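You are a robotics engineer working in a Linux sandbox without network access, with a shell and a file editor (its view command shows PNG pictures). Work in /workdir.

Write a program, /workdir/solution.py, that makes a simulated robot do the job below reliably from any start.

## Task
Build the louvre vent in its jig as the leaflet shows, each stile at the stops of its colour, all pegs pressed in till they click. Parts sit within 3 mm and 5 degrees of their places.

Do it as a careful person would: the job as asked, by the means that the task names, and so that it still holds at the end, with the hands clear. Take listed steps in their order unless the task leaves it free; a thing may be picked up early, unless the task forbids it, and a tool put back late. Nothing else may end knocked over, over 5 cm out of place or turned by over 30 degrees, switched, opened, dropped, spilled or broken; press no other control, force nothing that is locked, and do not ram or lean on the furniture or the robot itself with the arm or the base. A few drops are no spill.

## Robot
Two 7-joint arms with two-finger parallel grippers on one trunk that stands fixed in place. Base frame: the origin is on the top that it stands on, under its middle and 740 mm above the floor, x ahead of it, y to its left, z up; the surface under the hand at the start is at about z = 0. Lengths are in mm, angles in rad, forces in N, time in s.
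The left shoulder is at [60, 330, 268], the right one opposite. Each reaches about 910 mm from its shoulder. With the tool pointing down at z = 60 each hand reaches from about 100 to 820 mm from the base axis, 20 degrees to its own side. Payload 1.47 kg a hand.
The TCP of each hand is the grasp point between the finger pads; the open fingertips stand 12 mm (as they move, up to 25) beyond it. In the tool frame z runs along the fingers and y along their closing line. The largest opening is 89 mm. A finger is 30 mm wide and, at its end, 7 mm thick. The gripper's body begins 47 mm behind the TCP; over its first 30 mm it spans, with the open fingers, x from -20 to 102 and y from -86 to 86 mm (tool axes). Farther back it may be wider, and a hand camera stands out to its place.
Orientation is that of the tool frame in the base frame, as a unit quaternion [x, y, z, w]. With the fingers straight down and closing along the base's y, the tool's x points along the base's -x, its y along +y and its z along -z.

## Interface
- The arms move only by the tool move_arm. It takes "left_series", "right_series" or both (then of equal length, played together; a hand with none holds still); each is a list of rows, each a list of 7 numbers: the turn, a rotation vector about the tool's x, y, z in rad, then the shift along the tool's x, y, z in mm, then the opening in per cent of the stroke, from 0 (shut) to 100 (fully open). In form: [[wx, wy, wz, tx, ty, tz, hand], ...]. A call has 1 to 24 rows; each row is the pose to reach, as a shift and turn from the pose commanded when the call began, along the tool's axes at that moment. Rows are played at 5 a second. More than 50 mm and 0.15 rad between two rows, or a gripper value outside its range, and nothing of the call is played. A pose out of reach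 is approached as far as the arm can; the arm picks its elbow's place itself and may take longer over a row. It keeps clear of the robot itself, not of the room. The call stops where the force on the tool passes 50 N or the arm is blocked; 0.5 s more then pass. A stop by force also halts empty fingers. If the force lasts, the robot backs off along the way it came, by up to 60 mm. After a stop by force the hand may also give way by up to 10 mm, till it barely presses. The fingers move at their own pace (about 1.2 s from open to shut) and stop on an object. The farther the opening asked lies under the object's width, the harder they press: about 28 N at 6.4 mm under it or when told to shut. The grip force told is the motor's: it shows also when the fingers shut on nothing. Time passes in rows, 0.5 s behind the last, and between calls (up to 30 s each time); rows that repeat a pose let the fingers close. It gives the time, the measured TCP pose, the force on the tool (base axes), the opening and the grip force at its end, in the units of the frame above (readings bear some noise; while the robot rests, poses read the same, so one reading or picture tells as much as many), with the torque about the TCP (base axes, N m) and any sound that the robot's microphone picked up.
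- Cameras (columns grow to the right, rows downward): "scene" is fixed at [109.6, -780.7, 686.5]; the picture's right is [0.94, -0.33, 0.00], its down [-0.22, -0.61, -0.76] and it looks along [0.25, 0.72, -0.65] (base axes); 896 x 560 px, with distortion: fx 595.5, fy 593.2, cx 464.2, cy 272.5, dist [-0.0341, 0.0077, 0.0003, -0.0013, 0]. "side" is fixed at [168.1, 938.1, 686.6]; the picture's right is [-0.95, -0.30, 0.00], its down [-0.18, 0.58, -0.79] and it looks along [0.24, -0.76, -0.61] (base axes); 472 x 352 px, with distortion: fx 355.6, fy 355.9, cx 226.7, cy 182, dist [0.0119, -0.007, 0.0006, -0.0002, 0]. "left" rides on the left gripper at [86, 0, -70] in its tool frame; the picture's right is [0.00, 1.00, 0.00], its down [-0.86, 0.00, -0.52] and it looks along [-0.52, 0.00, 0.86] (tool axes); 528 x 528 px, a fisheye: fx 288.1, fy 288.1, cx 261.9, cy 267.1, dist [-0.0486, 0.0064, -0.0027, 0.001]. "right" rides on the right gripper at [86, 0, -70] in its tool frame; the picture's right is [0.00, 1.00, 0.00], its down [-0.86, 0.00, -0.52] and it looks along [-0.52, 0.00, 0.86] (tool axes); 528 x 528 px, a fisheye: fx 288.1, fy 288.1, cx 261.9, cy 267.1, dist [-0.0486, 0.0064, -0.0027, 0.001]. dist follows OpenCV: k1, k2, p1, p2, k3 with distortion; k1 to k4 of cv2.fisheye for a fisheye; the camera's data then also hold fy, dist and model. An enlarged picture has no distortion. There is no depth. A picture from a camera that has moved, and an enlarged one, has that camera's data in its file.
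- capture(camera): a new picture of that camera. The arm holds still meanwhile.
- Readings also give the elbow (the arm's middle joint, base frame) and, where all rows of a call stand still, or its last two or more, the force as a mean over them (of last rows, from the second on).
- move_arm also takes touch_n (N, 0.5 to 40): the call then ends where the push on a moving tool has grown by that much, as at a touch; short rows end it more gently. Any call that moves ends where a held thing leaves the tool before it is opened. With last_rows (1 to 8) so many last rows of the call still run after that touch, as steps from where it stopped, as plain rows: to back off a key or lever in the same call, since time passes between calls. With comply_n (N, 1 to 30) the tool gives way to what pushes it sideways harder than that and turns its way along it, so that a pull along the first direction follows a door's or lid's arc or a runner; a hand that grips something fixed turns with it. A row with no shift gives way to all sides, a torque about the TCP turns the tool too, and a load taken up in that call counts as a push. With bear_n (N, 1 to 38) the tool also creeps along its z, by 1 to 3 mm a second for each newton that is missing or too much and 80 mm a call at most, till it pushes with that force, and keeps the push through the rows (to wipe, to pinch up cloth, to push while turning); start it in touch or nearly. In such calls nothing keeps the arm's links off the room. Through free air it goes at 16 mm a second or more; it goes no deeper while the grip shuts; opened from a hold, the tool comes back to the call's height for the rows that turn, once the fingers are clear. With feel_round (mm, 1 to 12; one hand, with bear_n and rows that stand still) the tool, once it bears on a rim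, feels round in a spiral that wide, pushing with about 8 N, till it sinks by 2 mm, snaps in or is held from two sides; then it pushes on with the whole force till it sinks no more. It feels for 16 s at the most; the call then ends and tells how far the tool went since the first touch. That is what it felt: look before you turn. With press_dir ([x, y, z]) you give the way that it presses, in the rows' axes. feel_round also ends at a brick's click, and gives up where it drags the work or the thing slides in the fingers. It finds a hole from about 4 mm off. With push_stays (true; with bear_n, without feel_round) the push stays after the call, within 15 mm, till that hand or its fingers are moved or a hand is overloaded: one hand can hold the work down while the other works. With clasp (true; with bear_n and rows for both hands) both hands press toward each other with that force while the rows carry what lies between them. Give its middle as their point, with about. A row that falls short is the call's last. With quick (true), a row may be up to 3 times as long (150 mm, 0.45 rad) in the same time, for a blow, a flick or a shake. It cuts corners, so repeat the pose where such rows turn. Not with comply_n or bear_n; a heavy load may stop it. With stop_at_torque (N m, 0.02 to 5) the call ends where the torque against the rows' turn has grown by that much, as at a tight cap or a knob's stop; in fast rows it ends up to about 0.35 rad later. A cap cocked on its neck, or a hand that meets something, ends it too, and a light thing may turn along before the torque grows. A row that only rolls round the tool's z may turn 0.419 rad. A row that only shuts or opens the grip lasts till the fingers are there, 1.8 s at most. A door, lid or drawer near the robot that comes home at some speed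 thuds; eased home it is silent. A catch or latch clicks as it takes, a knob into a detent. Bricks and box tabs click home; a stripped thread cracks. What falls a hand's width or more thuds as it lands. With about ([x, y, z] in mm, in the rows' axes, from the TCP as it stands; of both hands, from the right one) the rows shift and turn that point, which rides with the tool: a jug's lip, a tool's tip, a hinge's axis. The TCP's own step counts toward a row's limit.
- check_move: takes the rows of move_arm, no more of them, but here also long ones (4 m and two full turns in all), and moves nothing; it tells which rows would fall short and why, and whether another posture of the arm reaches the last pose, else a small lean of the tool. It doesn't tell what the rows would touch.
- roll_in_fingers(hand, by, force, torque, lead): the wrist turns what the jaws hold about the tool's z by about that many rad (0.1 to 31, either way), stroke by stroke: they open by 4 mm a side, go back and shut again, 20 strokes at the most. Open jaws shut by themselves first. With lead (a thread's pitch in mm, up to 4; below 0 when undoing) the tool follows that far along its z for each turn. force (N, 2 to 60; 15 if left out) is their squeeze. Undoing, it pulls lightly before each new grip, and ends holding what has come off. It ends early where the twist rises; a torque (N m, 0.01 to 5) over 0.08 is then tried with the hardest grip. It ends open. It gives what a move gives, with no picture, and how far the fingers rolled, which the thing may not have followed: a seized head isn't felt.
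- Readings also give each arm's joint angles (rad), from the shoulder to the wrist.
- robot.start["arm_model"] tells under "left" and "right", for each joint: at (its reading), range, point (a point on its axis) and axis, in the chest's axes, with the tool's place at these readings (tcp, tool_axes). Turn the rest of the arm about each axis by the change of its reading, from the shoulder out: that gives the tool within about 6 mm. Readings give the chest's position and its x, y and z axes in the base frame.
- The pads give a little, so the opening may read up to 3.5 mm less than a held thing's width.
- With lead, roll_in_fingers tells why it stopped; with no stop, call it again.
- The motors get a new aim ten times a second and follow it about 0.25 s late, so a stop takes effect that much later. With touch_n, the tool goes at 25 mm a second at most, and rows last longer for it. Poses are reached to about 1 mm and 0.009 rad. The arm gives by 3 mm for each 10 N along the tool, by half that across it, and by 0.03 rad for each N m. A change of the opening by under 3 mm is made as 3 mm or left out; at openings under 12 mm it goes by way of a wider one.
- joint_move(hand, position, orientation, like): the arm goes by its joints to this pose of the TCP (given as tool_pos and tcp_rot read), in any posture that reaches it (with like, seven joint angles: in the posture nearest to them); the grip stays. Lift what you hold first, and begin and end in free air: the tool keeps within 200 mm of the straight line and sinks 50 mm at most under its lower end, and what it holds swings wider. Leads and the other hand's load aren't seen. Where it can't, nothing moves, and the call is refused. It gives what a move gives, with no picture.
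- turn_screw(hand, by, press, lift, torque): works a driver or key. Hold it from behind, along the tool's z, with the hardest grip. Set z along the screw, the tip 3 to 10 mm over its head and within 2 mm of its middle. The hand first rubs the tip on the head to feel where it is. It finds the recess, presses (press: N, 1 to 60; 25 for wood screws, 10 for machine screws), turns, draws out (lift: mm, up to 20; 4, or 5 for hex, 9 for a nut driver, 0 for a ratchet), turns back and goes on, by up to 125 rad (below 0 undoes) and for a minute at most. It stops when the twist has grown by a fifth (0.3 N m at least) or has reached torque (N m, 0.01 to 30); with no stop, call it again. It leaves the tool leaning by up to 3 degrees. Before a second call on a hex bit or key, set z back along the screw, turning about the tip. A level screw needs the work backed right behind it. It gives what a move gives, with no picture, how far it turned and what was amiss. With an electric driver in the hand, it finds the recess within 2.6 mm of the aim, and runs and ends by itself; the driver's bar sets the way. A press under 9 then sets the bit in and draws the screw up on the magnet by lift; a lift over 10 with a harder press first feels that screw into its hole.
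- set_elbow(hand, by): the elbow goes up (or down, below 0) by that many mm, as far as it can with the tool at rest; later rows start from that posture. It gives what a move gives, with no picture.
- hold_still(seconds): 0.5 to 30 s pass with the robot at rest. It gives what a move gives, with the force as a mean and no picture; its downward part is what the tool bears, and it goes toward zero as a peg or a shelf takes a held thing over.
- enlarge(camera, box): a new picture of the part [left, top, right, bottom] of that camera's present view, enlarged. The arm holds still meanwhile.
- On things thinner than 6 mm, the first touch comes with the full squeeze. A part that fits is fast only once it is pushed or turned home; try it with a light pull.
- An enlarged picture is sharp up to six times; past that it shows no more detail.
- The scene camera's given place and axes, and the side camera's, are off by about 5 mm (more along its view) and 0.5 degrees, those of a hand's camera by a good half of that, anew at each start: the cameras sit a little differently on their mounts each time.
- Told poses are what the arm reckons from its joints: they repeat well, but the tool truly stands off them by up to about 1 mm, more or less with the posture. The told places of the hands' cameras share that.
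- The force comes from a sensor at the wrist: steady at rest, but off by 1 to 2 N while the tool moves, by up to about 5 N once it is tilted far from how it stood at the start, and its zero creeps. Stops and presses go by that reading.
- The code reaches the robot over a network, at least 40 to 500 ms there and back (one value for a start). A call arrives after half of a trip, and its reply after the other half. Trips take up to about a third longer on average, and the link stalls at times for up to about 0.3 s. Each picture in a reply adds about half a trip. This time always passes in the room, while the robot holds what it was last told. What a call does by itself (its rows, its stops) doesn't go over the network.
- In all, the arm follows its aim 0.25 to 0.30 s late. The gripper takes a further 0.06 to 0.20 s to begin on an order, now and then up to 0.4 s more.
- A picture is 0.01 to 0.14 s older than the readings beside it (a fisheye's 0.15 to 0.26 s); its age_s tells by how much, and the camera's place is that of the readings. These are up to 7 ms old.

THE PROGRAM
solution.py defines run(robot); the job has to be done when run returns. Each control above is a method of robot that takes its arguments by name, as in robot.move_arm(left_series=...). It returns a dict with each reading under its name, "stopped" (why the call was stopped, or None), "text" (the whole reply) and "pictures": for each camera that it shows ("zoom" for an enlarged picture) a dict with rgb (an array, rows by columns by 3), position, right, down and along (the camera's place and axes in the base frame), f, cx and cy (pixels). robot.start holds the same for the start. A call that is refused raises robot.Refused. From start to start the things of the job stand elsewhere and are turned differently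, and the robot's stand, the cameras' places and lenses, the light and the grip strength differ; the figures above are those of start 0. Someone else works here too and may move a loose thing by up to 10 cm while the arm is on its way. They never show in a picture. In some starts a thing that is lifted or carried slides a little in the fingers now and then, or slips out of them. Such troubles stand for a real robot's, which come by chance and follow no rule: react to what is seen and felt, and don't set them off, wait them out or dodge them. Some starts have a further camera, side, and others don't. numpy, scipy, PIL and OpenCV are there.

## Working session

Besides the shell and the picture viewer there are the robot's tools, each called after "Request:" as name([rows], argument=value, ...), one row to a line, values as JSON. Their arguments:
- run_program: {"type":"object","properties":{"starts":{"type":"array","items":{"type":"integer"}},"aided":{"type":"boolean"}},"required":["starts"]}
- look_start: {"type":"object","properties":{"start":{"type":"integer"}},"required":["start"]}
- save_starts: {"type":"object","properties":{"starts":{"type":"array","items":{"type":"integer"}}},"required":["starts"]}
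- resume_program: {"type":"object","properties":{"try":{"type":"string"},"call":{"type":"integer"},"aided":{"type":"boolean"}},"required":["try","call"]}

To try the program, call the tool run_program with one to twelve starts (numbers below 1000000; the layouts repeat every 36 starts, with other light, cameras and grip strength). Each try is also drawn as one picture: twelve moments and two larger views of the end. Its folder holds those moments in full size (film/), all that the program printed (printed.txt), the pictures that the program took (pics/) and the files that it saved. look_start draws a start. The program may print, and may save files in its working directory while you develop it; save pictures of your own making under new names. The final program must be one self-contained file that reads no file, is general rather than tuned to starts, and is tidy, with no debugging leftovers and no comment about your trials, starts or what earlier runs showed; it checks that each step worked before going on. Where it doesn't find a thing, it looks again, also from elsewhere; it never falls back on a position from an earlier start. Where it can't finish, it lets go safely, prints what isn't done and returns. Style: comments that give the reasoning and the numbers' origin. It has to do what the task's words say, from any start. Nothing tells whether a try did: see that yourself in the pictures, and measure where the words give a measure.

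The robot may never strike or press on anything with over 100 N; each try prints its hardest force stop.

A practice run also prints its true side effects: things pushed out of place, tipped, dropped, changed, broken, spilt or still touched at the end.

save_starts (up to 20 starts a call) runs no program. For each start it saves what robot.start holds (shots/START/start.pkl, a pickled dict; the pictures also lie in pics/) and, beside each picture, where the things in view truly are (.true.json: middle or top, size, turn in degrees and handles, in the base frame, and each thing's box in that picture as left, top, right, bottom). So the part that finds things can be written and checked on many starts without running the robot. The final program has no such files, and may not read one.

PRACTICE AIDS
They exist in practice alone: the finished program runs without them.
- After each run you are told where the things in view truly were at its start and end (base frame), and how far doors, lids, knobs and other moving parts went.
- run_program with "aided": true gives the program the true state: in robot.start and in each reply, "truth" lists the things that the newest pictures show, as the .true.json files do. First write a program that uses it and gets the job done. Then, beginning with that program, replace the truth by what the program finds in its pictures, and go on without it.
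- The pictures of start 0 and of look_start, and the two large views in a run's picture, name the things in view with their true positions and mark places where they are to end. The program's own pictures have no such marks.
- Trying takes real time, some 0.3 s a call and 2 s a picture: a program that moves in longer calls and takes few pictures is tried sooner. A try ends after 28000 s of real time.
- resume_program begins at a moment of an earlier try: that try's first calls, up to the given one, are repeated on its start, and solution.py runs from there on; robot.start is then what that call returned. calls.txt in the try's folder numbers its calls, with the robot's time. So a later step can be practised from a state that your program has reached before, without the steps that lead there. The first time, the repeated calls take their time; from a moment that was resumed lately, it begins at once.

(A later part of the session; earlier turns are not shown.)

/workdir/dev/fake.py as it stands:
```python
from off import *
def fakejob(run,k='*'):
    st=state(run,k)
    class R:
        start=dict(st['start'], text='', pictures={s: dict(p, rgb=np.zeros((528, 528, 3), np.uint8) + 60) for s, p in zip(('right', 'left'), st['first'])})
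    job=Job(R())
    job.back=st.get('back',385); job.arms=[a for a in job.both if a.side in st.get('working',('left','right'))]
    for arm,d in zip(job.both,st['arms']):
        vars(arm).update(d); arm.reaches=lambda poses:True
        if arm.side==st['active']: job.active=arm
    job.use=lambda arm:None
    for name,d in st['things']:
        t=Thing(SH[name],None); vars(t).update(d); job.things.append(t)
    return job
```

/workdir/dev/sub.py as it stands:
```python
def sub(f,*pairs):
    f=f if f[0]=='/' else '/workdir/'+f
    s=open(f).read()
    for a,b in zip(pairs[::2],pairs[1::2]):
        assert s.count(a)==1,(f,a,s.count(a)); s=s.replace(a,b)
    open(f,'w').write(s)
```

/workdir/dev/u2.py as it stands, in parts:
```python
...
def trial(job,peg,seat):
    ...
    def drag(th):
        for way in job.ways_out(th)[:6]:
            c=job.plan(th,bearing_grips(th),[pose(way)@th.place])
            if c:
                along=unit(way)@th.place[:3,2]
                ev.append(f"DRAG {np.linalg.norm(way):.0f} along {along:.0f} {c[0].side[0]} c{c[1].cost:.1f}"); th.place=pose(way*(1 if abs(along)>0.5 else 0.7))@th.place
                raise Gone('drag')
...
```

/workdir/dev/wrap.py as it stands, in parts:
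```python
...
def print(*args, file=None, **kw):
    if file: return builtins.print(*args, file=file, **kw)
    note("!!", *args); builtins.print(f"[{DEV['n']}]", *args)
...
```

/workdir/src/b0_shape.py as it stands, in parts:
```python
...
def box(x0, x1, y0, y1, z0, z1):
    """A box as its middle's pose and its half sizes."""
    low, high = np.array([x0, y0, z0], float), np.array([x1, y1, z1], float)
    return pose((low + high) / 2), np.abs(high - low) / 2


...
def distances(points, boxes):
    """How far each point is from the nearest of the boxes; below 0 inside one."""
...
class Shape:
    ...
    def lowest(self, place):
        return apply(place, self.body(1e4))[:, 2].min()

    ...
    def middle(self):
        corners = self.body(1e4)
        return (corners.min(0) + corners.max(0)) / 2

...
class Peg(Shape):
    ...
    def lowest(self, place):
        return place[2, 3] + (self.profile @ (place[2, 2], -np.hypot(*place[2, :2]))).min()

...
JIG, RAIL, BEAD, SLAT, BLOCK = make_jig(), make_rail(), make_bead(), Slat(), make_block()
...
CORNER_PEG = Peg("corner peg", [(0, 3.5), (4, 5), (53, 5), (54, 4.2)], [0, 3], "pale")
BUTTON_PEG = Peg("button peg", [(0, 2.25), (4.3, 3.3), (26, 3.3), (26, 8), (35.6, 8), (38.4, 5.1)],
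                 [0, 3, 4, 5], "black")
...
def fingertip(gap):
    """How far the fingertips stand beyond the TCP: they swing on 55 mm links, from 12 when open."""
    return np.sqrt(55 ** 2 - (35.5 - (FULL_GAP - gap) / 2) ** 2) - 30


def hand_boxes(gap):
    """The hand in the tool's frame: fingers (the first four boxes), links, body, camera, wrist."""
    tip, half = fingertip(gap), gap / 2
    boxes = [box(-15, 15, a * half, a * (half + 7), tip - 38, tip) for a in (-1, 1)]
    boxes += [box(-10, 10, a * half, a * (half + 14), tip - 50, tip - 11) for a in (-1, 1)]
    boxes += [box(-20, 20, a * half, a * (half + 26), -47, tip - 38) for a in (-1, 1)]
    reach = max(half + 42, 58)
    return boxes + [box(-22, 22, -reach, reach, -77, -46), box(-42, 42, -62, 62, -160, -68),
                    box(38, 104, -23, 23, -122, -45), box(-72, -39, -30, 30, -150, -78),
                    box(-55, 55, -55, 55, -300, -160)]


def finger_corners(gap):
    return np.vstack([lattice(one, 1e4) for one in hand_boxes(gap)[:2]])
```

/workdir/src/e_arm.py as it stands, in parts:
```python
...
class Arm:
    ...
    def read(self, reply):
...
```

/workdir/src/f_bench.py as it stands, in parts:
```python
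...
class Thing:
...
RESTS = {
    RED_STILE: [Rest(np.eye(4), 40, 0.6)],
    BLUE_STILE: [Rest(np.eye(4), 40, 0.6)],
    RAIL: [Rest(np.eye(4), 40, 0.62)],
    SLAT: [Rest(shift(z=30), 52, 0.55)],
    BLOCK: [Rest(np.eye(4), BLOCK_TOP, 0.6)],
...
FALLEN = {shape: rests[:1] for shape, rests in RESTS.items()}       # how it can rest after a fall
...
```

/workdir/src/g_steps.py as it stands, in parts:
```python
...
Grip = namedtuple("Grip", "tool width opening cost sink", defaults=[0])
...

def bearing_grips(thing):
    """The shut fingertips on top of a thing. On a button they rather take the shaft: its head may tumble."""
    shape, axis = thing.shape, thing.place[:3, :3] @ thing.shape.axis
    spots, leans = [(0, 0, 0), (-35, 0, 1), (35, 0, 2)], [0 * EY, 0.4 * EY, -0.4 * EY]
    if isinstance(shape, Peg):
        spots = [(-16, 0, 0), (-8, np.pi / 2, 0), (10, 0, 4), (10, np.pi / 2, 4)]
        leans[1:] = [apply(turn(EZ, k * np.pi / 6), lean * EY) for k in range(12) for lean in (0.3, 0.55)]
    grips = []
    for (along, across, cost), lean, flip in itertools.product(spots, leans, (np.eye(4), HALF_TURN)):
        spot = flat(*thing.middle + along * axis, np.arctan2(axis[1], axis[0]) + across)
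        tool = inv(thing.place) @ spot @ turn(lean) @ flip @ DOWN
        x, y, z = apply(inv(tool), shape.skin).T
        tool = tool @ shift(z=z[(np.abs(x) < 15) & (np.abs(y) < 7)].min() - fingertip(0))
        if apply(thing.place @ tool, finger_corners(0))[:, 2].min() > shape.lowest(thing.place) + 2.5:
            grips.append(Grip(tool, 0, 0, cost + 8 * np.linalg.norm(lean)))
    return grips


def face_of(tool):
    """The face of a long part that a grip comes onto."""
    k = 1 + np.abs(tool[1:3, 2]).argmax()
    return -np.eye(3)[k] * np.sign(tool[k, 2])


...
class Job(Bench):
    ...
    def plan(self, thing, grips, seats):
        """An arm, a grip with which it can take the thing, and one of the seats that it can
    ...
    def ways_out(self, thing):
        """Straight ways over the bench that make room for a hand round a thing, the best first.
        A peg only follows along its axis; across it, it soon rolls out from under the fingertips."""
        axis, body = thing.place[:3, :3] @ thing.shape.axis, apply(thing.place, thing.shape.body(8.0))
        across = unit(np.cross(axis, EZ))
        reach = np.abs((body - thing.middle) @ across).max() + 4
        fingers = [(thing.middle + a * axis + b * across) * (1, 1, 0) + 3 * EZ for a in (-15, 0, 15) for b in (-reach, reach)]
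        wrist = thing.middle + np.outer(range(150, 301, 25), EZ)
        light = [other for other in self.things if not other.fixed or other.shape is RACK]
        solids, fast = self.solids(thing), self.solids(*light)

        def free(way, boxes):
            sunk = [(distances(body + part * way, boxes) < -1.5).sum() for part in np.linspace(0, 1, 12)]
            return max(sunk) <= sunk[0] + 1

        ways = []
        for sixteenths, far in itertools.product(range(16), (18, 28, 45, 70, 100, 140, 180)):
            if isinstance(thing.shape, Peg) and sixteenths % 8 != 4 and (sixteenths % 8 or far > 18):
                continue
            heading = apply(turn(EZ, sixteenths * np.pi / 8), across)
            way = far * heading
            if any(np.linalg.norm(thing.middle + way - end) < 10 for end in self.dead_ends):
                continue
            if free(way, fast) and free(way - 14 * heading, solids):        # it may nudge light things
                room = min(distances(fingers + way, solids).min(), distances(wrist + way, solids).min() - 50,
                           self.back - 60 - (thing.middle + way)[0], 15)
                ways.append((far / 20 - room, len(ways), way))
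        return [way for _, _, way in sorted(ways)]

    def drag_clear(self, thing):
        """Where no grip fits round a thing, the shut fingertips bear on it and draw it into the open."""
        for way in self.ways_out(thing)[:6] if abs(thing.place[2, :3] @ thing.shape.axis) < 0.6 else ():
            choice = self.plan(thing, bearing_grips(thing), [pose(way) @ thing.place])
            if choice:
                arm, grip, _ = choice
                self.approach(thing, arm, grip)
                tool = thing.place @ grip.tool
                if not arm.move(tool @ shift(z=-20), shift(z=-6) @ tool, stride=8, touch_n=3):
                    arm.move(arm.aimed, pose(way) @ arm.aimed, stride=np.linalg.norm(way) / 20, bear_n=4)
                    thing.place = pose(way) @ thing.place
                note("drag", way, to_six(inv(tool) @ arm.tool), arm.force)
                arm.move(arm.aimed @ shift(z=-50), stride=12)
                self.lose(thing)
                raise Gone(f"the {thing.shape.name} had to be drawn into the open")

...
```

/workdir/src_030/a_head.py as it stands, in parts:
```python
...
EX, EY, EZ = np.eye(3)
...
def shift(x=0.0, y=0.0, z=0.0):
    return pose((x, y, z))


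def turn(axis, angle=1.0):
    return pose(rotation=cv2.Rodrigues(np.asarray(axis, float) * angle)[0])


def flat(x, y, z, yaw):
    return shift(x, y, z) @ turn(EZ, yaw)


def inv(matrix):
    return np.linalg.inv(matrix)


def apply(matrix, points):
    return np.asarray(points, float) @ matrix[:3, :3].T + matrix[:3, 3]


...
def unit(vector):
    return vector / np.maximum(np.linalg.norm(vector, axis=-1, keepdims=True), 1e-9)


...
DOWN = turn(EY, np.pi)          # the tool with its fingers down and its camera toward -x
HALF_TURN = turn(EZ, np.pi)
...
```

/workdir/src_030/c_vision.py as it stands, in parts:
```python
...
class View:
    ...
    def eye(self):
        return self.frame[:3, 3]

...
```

View /tmp/m.png

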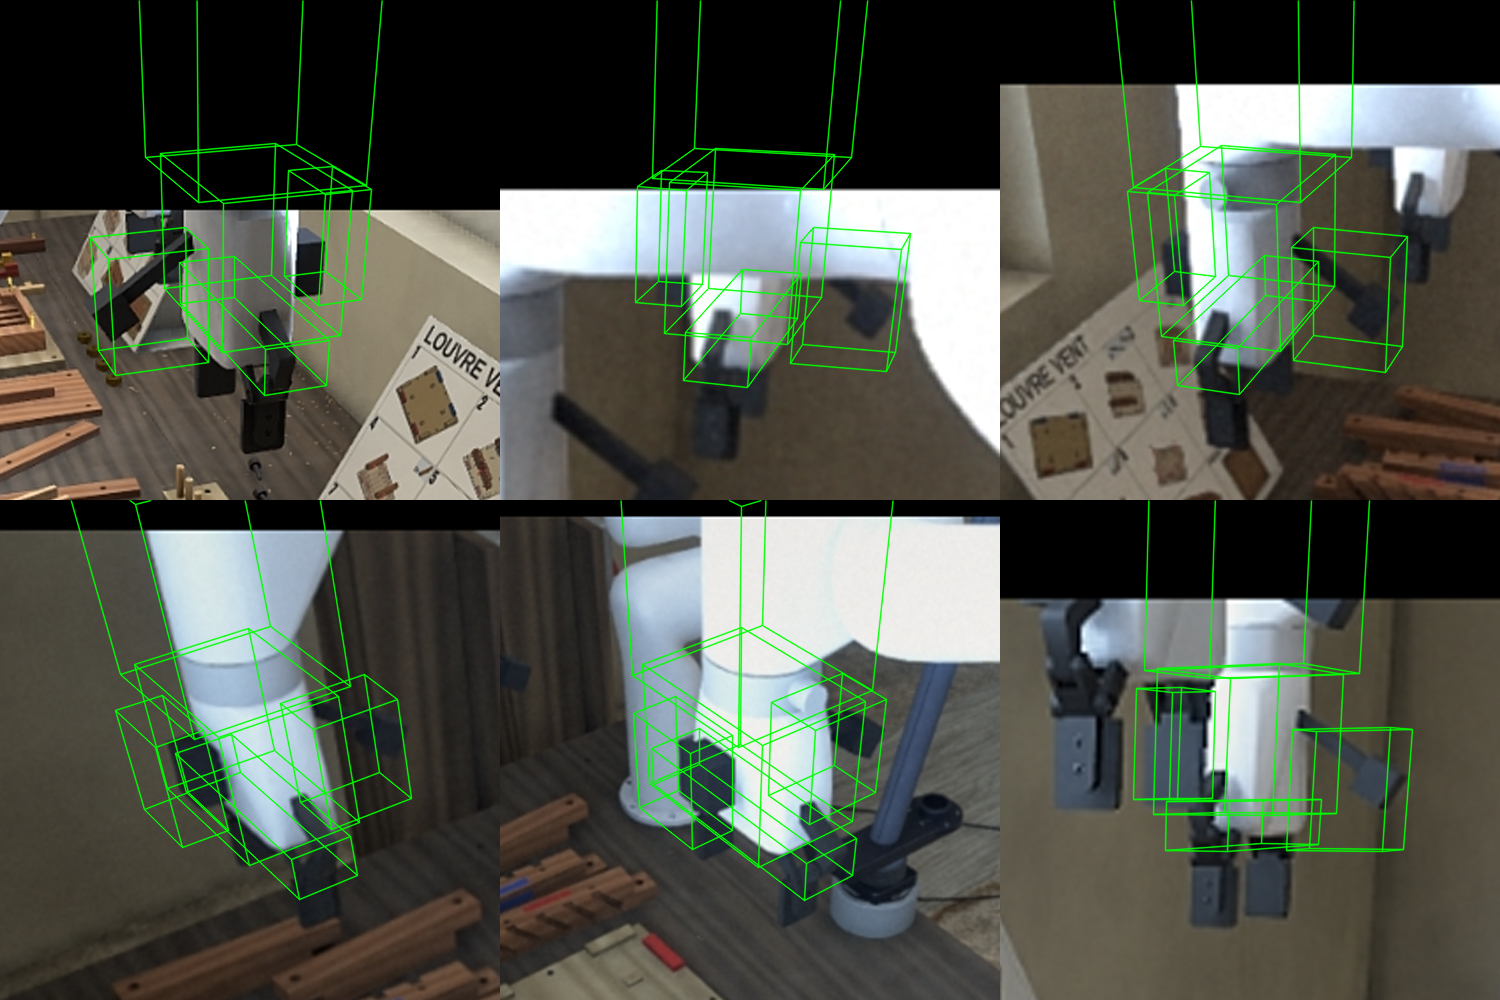

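```bash
cd /workdir && grep -n "hand_boxes" src/*.py | cut -c1-170; python3 - <<'EOF'
import sys,re; sys.path.insert(0,'dev')
from sub import sub
sub('src/b0_shape.py','''    return boxes + [box(-22, 22, -reach, reach, -77, -46), box(-42, 42, -62, 62, -160, -68),
                    box(38, 104, -23, 23, -122, -45), box(-72, -39, -30, 30, -150, -78),
                    box(-55, 55, -55, 55, -300, -160)]
''','''    boxes += [box(-22, 22, -reach, reach, -77, -46), box(38, 104, -23, 23, -122, -45), box(-68, -39, -26, 26, -150, -78)]
    # Body and wrist are round: each is two boxes that cross.
    return boxes + [box(-x, x, -y, y, z0, z1) for x, y, z0, z1 in (
        (42, 30, -160, -68), (29, 57, -160, -68), (52, 32, -300, -160), (32, 52, -300, -160))]
''','''fingers (the first four boxes), links, body, camera, wrist."""''','''fingers (the first four boxes), links, camera, plug, body, wrist."""''')
s=open('src/g_steps.py').read()
a=s.index('def bearing_grips(thing):'); b=s.index('def face_of(tool):')
s=s[:a]+'''def bearing_grips(thing, way):
    """The shut fingertips on top of a thing, to draw it this way. They bear with their lowest edge,
    since a slanting face would push it off. On a button they rather take the shaft: its head may tumble."""
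    shape, axis = thing.shape, thing.place[:3, :3] @ thing.shape.axis
    spots, turns, rolls = [(along, thing.top - thing.middle[2], k) for k, along in enumerate((0, -35, 35))], (0,), (0,)
    if isinstance(shape, Peg):
        spots = [(along, np.interp(shape.length / 2 + along, *shape.profile.T), cost) for along, cost in ((0, 0), (10, 3))]
        turns = (0, np.pi / 2)
        if abs(unit(way) @ axis) < 0.5:     # only to roll a peg may they bear on its flank
            rolls = (0, -0.3, 0.3, -0.55, 0.55)
    grips = []
    for (along, top, cost), across, roll, lean, flip in itertools.product(
            spots, turns, rolls, (0, -0.25, 0.25, -0.5, 0.5), (np.eye(4), HALF_TURN)):
        edge = flat(*thing.middle + along * axis, np.arctan2(axis[1], axis[0])) @ turn(EX, roll) @ shift(z=top) @ turn(EY, lean)
        tool = edge @ shift(-np.copysign(7 if across else 15, lean)) @ turn(EZ, across) @ flip @ DOWN @ shift(z=-fingertip(0))
        if (apply(tool, finger_corners(0))[:, 2].min() > shape.lowest(thing.place) + 2.5
                and distances(apply(inv(tool) @ thing.place, shape.skin), hand_boxes(1)).min() > -1):
            grips.append(Grip(inv(thing.place) @ tool, 0, 0, cost + 6 * abs(lean) + 8 * abs(roll)))
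    return grips


'''+s[b:]
s=s.replace('self.plan(thing, bearing_grips(thing), [','self.plan(thing, bearing_grips(thing, way), [').replace("distances(wrist + way, solids).min() - 50","distances(wrist + way, solids).min() - 45")
open('src/g_steps.py','w').write(s)
sub('dev/u2.py','bearing_grips(th)','bearing_grips(th,way)')
EOF
cd dev; cat > u5.py <<'EOF'
from fake import *
for shape in (BUTTON_PEG,CORNER_PEG,SLAT,BEAD):
  for rest in (RESTS if isinstance(shape,Peg) else FALLEN)[shape]:
    t=Thing(shape,flat(0,0,0,0)@rest.pose)
    for way in (EX,EY):
        G=bearing_grips(t,way); print(shape.name,way,len(G),sorted(Counter(round(float(g.cost),1) for g in G).items())[:9])
EOF
python3 u5.py; python3 u2.py | grep -E "DRAG|FAIL|w38|w7|^45"
```

```text
src/b0_shape.py:325:def hand_boxes(gap):
src/b0_shape.py:338:    return np.vstack([lattice(one, 1e4) for one in hand_boxes(gap)[:2]])
src/e_arm.py:207:        fingers = [(self.tool @ middle, half + 1.0) for middle, half in hand_boxes(self.gap)[:8]]
src/f_bench.py:97:        boxes = [*hand_boxes(gap), *load]
src/g_steps.py:102:                and distances(apply(inv(tools[0]), peg.skin), hand_boxes(width + spare)).min() > 1):
button peg [1. 0. 0.] 34 [(0.0, 4), (1.5, 4), (3.0, 10), (4.5, 8), (6.0, 8)]
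button peg [0. 1. 0.] 134 [(0.0, 4), (1.5, 4), (2.4, 8), (3.0, 10), (3.9, 8), (4.4, 4), (4.5, 8), (5.4, 16), (5.9, 4)]
button peg [1. 0. 0.] 38 [(0.0, 4), (1.5, 6), (3.0, 12), (4.5, 8), (6.0, 8)]
button peg [0. 1. 0.] 154 [(0.0, 4), (1.5, 6), (2.4, 8), (3.0, 12), (3.9, 8), (4.4, 8), (4.5, 8), (5.4, 20), (5.9, 8)]
corner peg [1. 0. 0.] 40 [(0.0, 4), (1.5, 8), (3.0, 12), (4.5, 8), (6.0, 8)]
corner peg [0. 1. 0.] 160 [(0.0, 4), (1.5, 8), (2.4, 8), (3.0, 12), (3.9, 16), (4.4, 4), (4.5, 8), (5.4, 24), (5.9, 8)]
slat [1. 0. 0.] 30 [(0.0, 2), (1.0, 2), (1.5, 4), (2.0, 2), (2.5, 4), (3.0, 4), (3.5, 4), (4.0, 4), (5.0, 4)]
slat [0. 1. 0.] 30 [(0.0, 2), (1.0, 2), (1.5, 4), (2.0, 2), (2.5, 4), (3.0, 4), (3.5, 4), (4.0, 4), (5.0, 4)]
slat [1. 0. 0.] 30 [(0.0, 2), (1.0, 2), (1.5, 4), (2.0, 2), (2.5, 4), (3.0, 4), (3.5, 4), (4.0, 4), (5.0, 4)]
slat [0. 1. 0.] 30 [(0.0, 2), (1.0, 2), (1.5, 4), (2.0, 2), (2.5, 4), (3.0, 4), (3.5, 4), (4.0, 4), (5.0, 4)]
cover bead [1. 0. 0.] 30 [(0.0, 2), (1.0, 2), (1.5, 4), (2.0, 2), (2.5, 4), (3.0, 4), (3.5, 4), (4.0, 4), (5.0, 4)]
cover bead [0. 1. 0.] 30 [(0.0, 2), (1.0, 2), (1.5, 4), (2.0, 2), (2.5, 4), (3.0, 4), (3.5, 4), (4.0, 4), (5.0, 4)]
37 [ 64. 267.] yaw 87 ['l w7 c3.0 s0.1', 'lay [ 40. 400.]', 'l w16 c0.0 s0.2'] 4s
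38 [ 33. 162.] yaw 26 ['DRAG 18 along 0 l c4.5', 'l w16 c1.0 s2.0'] 9s
38 [ 65. 211.] yaw 41 ['l w7 c2.0 s0.1', 'lay [ 40. 360.]', 'l w16 c0.0 s0.2'] 3s
39 [ 64. 263.] yaw 24 ['l w7 c2.0 s0.1', 'lay [ 40. 360.]', 'l w16 c0.0 s0.2'] 3s
40 [173. 280.] yaw -100 ['DRAG 18 along 0 l c0.0', 'l w7 c3.0 s0.1', 'lay [ 80. 400.]', 'l w16 c1.5 s0.2'] 11s
42 [ 54. 180.] yaw -27 ['l w7 c2.0 s0.0', 'lay [ 40. 320.]', 'l w16 c0.0 s0.2'] 3s
44 [104. 167.] yaw -17 ['l w38 c5.6 s0.2', 'lay [ 40. 400.]', 'l w16 c0.0 s0.2'] 6s
45 [151. 177.] yaw -56 ['l w16 c0.0 s0.1', 'lay [ 40. 400.]', 'l w16 c0.0 s0.2'] 3s
45 [176. 374.] yaw 165 ['l w16 c0.0 s0.1'] 1s
45 [184. 219.] yaw 22 ['l w16 c0.0 s0.1', 'lay [ 40. 400.]', 'l w16 c0.0 s0.2'] 3s
45 [333. 213.] yaw -167 ['l w16 c2.4 s4.7', 'lay [ 80. 440.]', 'l w16 c0.0 s0.4'] 4s
```

```bash
cd /workdir/dev; python3 u2.py '[1,41,94,*range(1000,1040)]' | grep -E "DRAG|FAIL|w38" | cut -c1-200
```

```text
1 leaf[136. 230.] [328. 163.] yaw 20 ['DRAG 18 along 0 l c4.4', 'DRAG 18 along 0 l c2.4', 'DRAG 18 along 0 l c6.9', 'DRAG 18 along 0 l c6.9', 'DRAG 18 along 0 l c5.4'] 23s
41 leaf[ 84. 232.] [293. 216.] yaw -155 ['DRAG 18 along 0 l c4.4', 'l w7 c5.4 s1.1', 'lay [120. 400.]', 'l w16 c0.0 s0.1'] 9s
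94 leaf[102. 228.] [306. 205.] yaw 30 ['DRAG 18 along 0 l c3.9', 'DRAG 18 along 0 l c6.9', 'l w16 c2.4 s3.1', 'lay [120. 400.]', 'l w16 c0.0 s0.1'] 13s
1006 leaf[108. 230.] [311. 207.] yaw 163 ['DRAG 18 along -0 l c8.4', 'l w16 c2.4 s5.2', 'lay [120. 400.]', 'l w16 c0.0 s0.2'] 8s
1009 leaf[112. 242.] [305. 175.] yaw -137 ['DRAG 18 along -0 l c8.9', 'l w16 c3.4 s0.7', 'lay [120. 400.]', 'l w16 c0.0 s0.0'] 10s
1014 leaf[ 62. 225.] [272. 178.] yaw -27 ['DRAG 18 along 0 l c8.4', 'l w16 c5.2 s1.1', 'lay [ 40. 280.]', 'l w16 c0.0 s0.2'] 10s
1016 leaf[ 47. 237.] [263. 225.] yaw 14 ['DRAG 18 along -1 l c6.0', 'l w7 c5.4 s0.1', 'lay [120. 400.]', 'l w16 c0.0 s0.2'] 9s
1021 leaf[105. 218.] [297. 151.] yaw 172 ['DRAG 18 along 0 l c10.4', 'DRAG 18 along 0 l c8.4', 'l w16 c5.4 s3.5', 'lay [120. 400.]', 'l w16 c0.0 s0.2'] 18s
1023 leaf[112. 227.] [306. 228.] yaw 34 ['DRAG 18 along 0 l c3.9', 'DRAG 18 along 0 l c6.9', 'FAIL no hand can '] 17s
1024 leaf[115. 234.] [335. 276.] yaw 35 ['DRAG 18 along 0 l c4.4', 'DRAG 18 along 0 l c4.4', 'l w16 c2.4 s3.6', 'lay [120. 440.]', 'l w16 c0.0 s0.1'] 11s
1026 leaf[ 71. 237.] [282. 189.] yaw 169 ['DRAG 70 along 1 l c6.0', 'l w16 c0.0 s0.0'] 5s
1028 leaf[114. 237.] [331. 223.] yaw 34 ['DRAG 18 along 0 l c8.9', 'DRAG 18 along 0 l c5.4', 'l w16 c2.4 s3.3', 'lay [120. 400.]', 'l w16 c0.0 s0.1'] 13s
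1032 leaf[ 77. 231.] [280. 208.] yaw 14 ['DRAG 18 along 0 l c4.4', 'l w16 c2.4 s1.2', 'lay [120. 400.]', 'l w16 c0.0 s0.2'] 10s
```

```bash
cd /workdir && ls && wc -l src/*.py && grep -n "hand_boxes" -r src dev | cut -c1-200
```

```text
build.py
dev
mont.py
pics
runs
shots
solution.py
src
src_016
src_018
src_027
src_030
start0
stats.py
    93 src/a_head.py
   339 src/b0_shape.py
   181 src/c_vision.py
   142 src/d_find.py
   220 src/e_arm.py
   569 src/f_bench.py
   783 src/g_steps.py
    12 src/h_run.py
  2339 total
src/g_steps.py:102:                and distances(apply(inv(tools[0]), peg.skin), hand_boxes(width + spare)).min() > 1):
src/g_steps.py:123:                and distances(apply(inv(tool) @ thing.place, shape.skin), hand_boxes(1)).min() > -1):
src/f_bench.py:97:        boxes = [*hand_boxes(gap), *load]
src/e_arm.py:207:        fingers = [(self.tool @ middle, half + 1.0) for middle, half in hand_boxes(self.gap)[:8]]
src/b0_shape.py:325:def hand_boxes(gap):
src/b0_shape.py:339:    return np.vstack([lattice(one, 1e4) for one in hand_boxes(gap)[:2]])
dev/t_find3.py:10:    tool=v.told@inv(CAM); v.blockers=[(tool@m,h+2) for m,h in hand_boxes(88)[:8]]
dev/u6.py:7:    B=hand_boxes(gap)
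dev/off.py:19:    v.tool=inv(arm['origin'])@v.told@inv(CAM); v.blockers=[(v.tool@m,h+1) for m,h in hand_boxes(gap)[:8]]
dev/u1.py:20:        d=[distances(apply(inv(tool)@o.place,o.shape.skin),[b]).min() for b in hand_boxes(g.opening)]
dev/u8.py:16:            for b in hand_boxes(88.8)[6:]:
dev/t_find2.py:16:    tool=v.told@inv(CAM); v.blockers=[(tool@m,h+2) for m,h in hand_boxes(88)[:8]]; V[side]=v
dev/t_find.py:9:    tool=v.told@inv(CAM); v.blockers=[(tool@m,h+2) for m,h in hand_boxes(88)[:8]]
```

```bash
cd /workdir && cat src/e_arm.py
```

```text
# ---------------------------------------------------------------------------------------------
# One arm. It takes and gives poses in the jig's frame, once it has been told where that is.
# ---------------------------------------------------------------------------------------------

class Arm:
    WRIST = 220.0       # the wrist lies about this far behind the TCP
    GIVE = np.array([0.15, 0.15, 0.3])      # mm for each newton, along the tool's axes

    def __init__(self, robot, side):
        self.robot, self.side = robot, side
        self.origin, self.mount = np.eye(4), np.eye(4)
        self.clicks = 0
        self.read(robot.start)
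        self.aim, self.trust, self.opening = self.told, 1, self.gap
        chest = pose(robot.start["chest position"], np.array(robot.start["chest axes"]).T)
        model = robot.start["arm_model"][side]
        self.told_shoulder = apply(chest, model["point"][1])
        self.told_neighbour = apply(chest, robot.start["arm_model"]["left" if side == "right" else "right"]["point"][1])
        self.sense = float(np.sign(model["axis"][0][2]))        # one arm is the other's mirror image
        picture = robot.start["pictures"][side]
        self.tint = bench_tint(picture["rgb"])
        self.first_view = self.view_of(picture)
        self.camera = inv(self.told) @ self.first_view.told
        self.load = self.grip = None        # the thing in the fingers, and the tool's pose in it
        self.width = 0.0                    # what the opening read when it was gripped
        self.taken_from = None

    def read(self, reply):
        def reading(name):
            return np.array(reply[f"{self.side}_{name}"], float)

        self.told = pose(reading("tool_pos"), Rotation.from_quat(reading("tcp_rot")).as_matrix())
        self.force, self.gap, self.elbow = reading("force"), float(reading("finger_gap")), reading("elbow")
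        self.joints = reading("joint angles")
        self.stopped, self.fell_short = reply["stopped"], "out of reach" in reply["text"]
        self.clicks += any(sound in str(reply.get("heard")) for sound in ("snap", "click"))

    @property
    def tool(self):
        return inv(self.origin) @ self.told

    @property
    def aimed(self):
        return inv(self.origin) @ self.aim

    @property
    def shoulder(self):
        return apply(inv(self.origin), self.told_shoulder)

    def posture(self, tool):
        """The tool's lean, its yaw, the last joint's twist, and the wrist as seen from the shoulder.

        The last joint ends where the camera points back at the shoulder, so the yaw is counted
        on from the opposite side: a way between two such yaws never passes that end.
        """
        fingers = tool[:3, 2]
        lean = unit(np.cross(-EZ, fingers)) * np.arccos(np.clip(-fingers[2], -1, 1))
        wrist = tool[:3, 3] - self.WRIST * fingers - self.shoulder
        outward = np.arctan2(wrist[1], wrist[0]) - np.pi
        twist = wrap(yaw_of(turn(-lean) @ tool @ DOWN) - outward)
        return lean, outward + twist, twist, wrist

    def cramp(self, tool):
        """By how many mm a pose lies too near the shoulder; below 0 if it does not.

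        check_move finds an upright tool in reach from about 190 mm off the shoulder. But once the
        wrist's bending joint (by the arm's model, 247 mm behind the TCP and 76 mm aside) is within
        168 mm of it, the elbow is bent to its end and swings far out. An arm that stands well to
        the jig's right has furniture there.
        """
        fingers = tool[:3, 2]
        behind = tool[:3, 3] - 247 * fingers - self.shoulder
        joint = behind - 76 * unit(behind - fingers * (fingers @ behind))
        folded = 168 - np.linalg.norm(np.maximum(joint, (-np.inf, -np.inf, 0)))
        return max(172 - np.hypot(*self.posture(tool)[3][:2]), folded if self.hemmed else -np.inf)

    @property
    def hemmed(self):
        return self.shoulder[1] < -200

    def strain(self, tool):
        """How awkward a pose is: 0 in the middle of the arm's ranges, infinite well outside."""
        _, _, twist, wrist = self.posture(tool)
        cramp, far = self.cramp(tool), np.linalg.norm(wrist)
        spot = apply(self.origin, wrist + self.shoulder)[:2]
        near = min(np.linalg.norm(spot - self.told_neighbour[:2]), np.linalg.norm(spot) + 70)
        # check_move finds an upright tool in reach up to about 710 mm off the shoulder. It keeps
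        # the wrist some 200 mm from the other shoulder, and 130 from the pole between them.
        if cramp > 0 or far > 745 or abs(twist) > 2.9 or near < 200:
            return np.inf
        return (max(0, 78 + cramp) / 30 + max(0, 38 + cramp) / 10 + max(0, far - 520) / 50
                + max(0, abs(twist) - 2) * 3 + abs(twist) / 10 + max(0, 290 - near) / 20)

    def blend(self, start, end, part):
        """The pose that part of the way (0 to 1) from start to end."""
        (lean0, yaw0), (lean1, yaw1) = self.posture(start)[:2], self.posture(end)[:2]
        return (pose(start[:3, 3] + part * (end[:3, 3] - start[:3, 3])) @ turn(lean0 + part * (lean1 - lean0))
                @ turn(EZ, yaw0 + part * (yaw1 - yaw0)) @ DOWN)

    def between(self, poses, stride, swing):
        """Poses from the first to the last, by way of the others, at most stride mm and swing rad apart."""
        path = []
        for start, end in zip(poses, poses[1:]):
            (lean0, yaw0), (lean1, yaw1) = self.posture(start)[:2], self.posture(end)[:2]
            angle = np.hypot(np.linalg.norm(lean1 - lean0) * 1.3, yaw1 - yaw0)
            count = int(np.ceil(max(apart(start, end) / stride, angle / swing, 1)))
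            path += [self.blend(start, end, (k + 1) / count) for k in range(count)]
        return path

    def rows(self, path):
        rows, last = [], np.zeros(3)
        for tool in path:
            spin, way = np.split(to_six(inv(self.aimed) @ tool), 2)
            # Past half a turn a rotation vector flips, and the arm would read that as turning back.
            last = min(spin, spin - 2 * np.pi * unit(spin), key=lambda vector: np.linalg.norm(vector - last))
            rows.append([*last.tolist(), *way.tolist(), min(100.0, self.opening / FULL_GAP * 100)])
        return {self.side + "_series": rows}

    def detour(self, start, end):
        """Half way between two poses, but 380 mm from the shoulder: clear of the arm's own foot."""
        hub = self.blend(start, end, 0.5)
        out = hub[:2, 3] - self.shoulder[:2]
        return shift(*(380 * unit(out) - out)) @ hub

    def can_follow(self, poses):
        path = self.between([self.aimed, *poses], 2000, 1.2)
        try:
            return "fall short" not in self.robot.check_move(**self.rows(path))["text"]
        except self.robot.Refused:
            return False

    def reaches(self, poses):
        """Whether the arm gets to the first pose, straight or round about, and on through the others."""
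        return self.can_follow(poses) or self.can_follow([self.detour(self.aimed, poses[0]), *poses])

    def move(self, *poses, opening=None, stride=40.0, **how):
        """Go through the poses. False if a touch, a force or the end of its reach stopped the arm."""
        self.opening = self.opening if opening is None else float(opening)
        path = self.between([self.aimed, *poses], stride, 0.12)
        for first in range(0, len(path), 24):
            part = path[first:first + 24]
            self.read(self.robot.move_arm(**self.rows(part), **how))
            # Rows count from the last aim, which is not told. It is known as long as moves run
            # to their end; after a stop it is guessed from the pose and the force. Each pose
            # reached in free air then refines it: their mean evens out the joints' coarse steps.
            self.aim = self.origin @ part[-1]
            if self.stopped or "bear_n" in how:
                self.aim, self.trust = self.told @ shift(*(-self.GIVE * (self.force @ self.told[:3, :3]))), 0
            elif self.fell_short or (apart(self.aim, self.told) > 4 and np.linalg.norm(self.force) < 6):
                self.fell_short |= apart(self.aim, self.told) > 8
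                self.aim, self.trust = self.told, 0
            elif np.linalg.norm(self.force) < 3 and not how:
                self.trust = min(self.trust + 1, 6)
                self.aim = self.aim @ from_six(to_six(inv(self.aim) @ self.told) / self.trust)
            if self.load and self.gap < self.width - 3:
                raise Gone(f"the {self.load.shape.name} slipped out of the fingers")
            if self.stopped or self.fell_short:
                return False
        return True

    def set_gap(self, opening):
        self.move(self.aimed, opening=opening)

    def raise_elbow(self):
        """Turns of the tool drag the elbow aside and down, until joints come to their ends."""
        wrist = apply(self.told, (0, 0, -self.WRIST)) - self.told_shoulder
        elbow = self.elbow - self.told_shoulder
        if abs(unit(np.cross(EZ, wrist)) @ unit(elbow - unit(wrist) * (unit(wrist) @ elbow))) > (0.25 if self.hemmed else 0.35):
            self.read(self.robot.set_elbow(hand=self.side, by=250))

    def sweep(self, *poses, opening=None):
        """A long move. A swinging arm leaves its elbow behind, where it may meet the room, so
        the elbow is raised each time the wrist has gone about half a radian round the shoulder,
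        and every few rows where room is short."""
        path, part = self.between([self.aimed, *poses], 40, 0.12), []
        for tool in path:
            part.append(tool)
            start, end = self.posture(self.aimed)[3][:2], self.posture(tool)[3][:2]
            swung = np.linalg.norm(end - start) > 0.45 * np.linalg.norm(start)
            if tool is path[-1] or swung or (self.hemmed and len(part) >= (4 if self.cramp(tool) > -60 else 8)):
                before = self.aimed
                if not self.move(*part, opening=opening):
                    if self.stopped:
                        trouble = Trouble(f"the {self.side} hand was stopped on its way: {self.stopped}")
                        self.move(before)
                        self.raise_elbow()
                        raise trouble
                    return
                self.raise_elbow()
                part = []

    @property
    def wound(self):
        """The upper arm has rolled over. The joints then work near their ends."""
        return abs(self.joints[2]) > 2

    def unwind(self):
        """Bring the joints to the middle of their ranges, with the tool where it is, high up."""
        _, _, twist, wrist = self.posture(self.tool)
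        like = [self.sense * float(np.arctan2(wrist[1], wrist[0])), 0, 0, 2.0, 0, 1.5, self.sense * float(twist)]
        self.read(self.robot.joint_move(hand=self.side, position=self.told[:3, 3].tolist(), like=like,
                                        orientation=Rotation.from_matrix(self.told[:3, :3]).as_quat().tolist()))
        self.aim, self.trust = self.told, 0

    def view_of(self, picture):
        fingers = [(self.tool @ middle, half + 1.0) for middle, half in hand_boxes(self.gap)[:8]]
        return View(picture, inv(self.origin), self.mount, fingers, self.tint)

    def look(self, points=None):
        """A new picture; an enlarged one of the points, if some are given."""
        if points is None:
            return self.view_of(self.robot.capture(camera=self.side)["pictures"][self.side])
        pixels = self.first_view.project(apply(inv(self.tool @ self.camera), points))
        width = self.first_view.rgb.shape[1]
        half = np.clip(np.ptp(pixels, axis=0).max() / 2 + 15, width / 12, width / 3)
        middle = np.clip((pixels.min(0) + pixels.max(0)) / 2, half + 1, width - half - 1)
        frame = np.round(np.r_[middle - half, middle + half]).astype(int).tolist()
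        return self.view_of(self.robot.enlarge(camera=self.side, box=frame)["pictures"]["zoom"])
```

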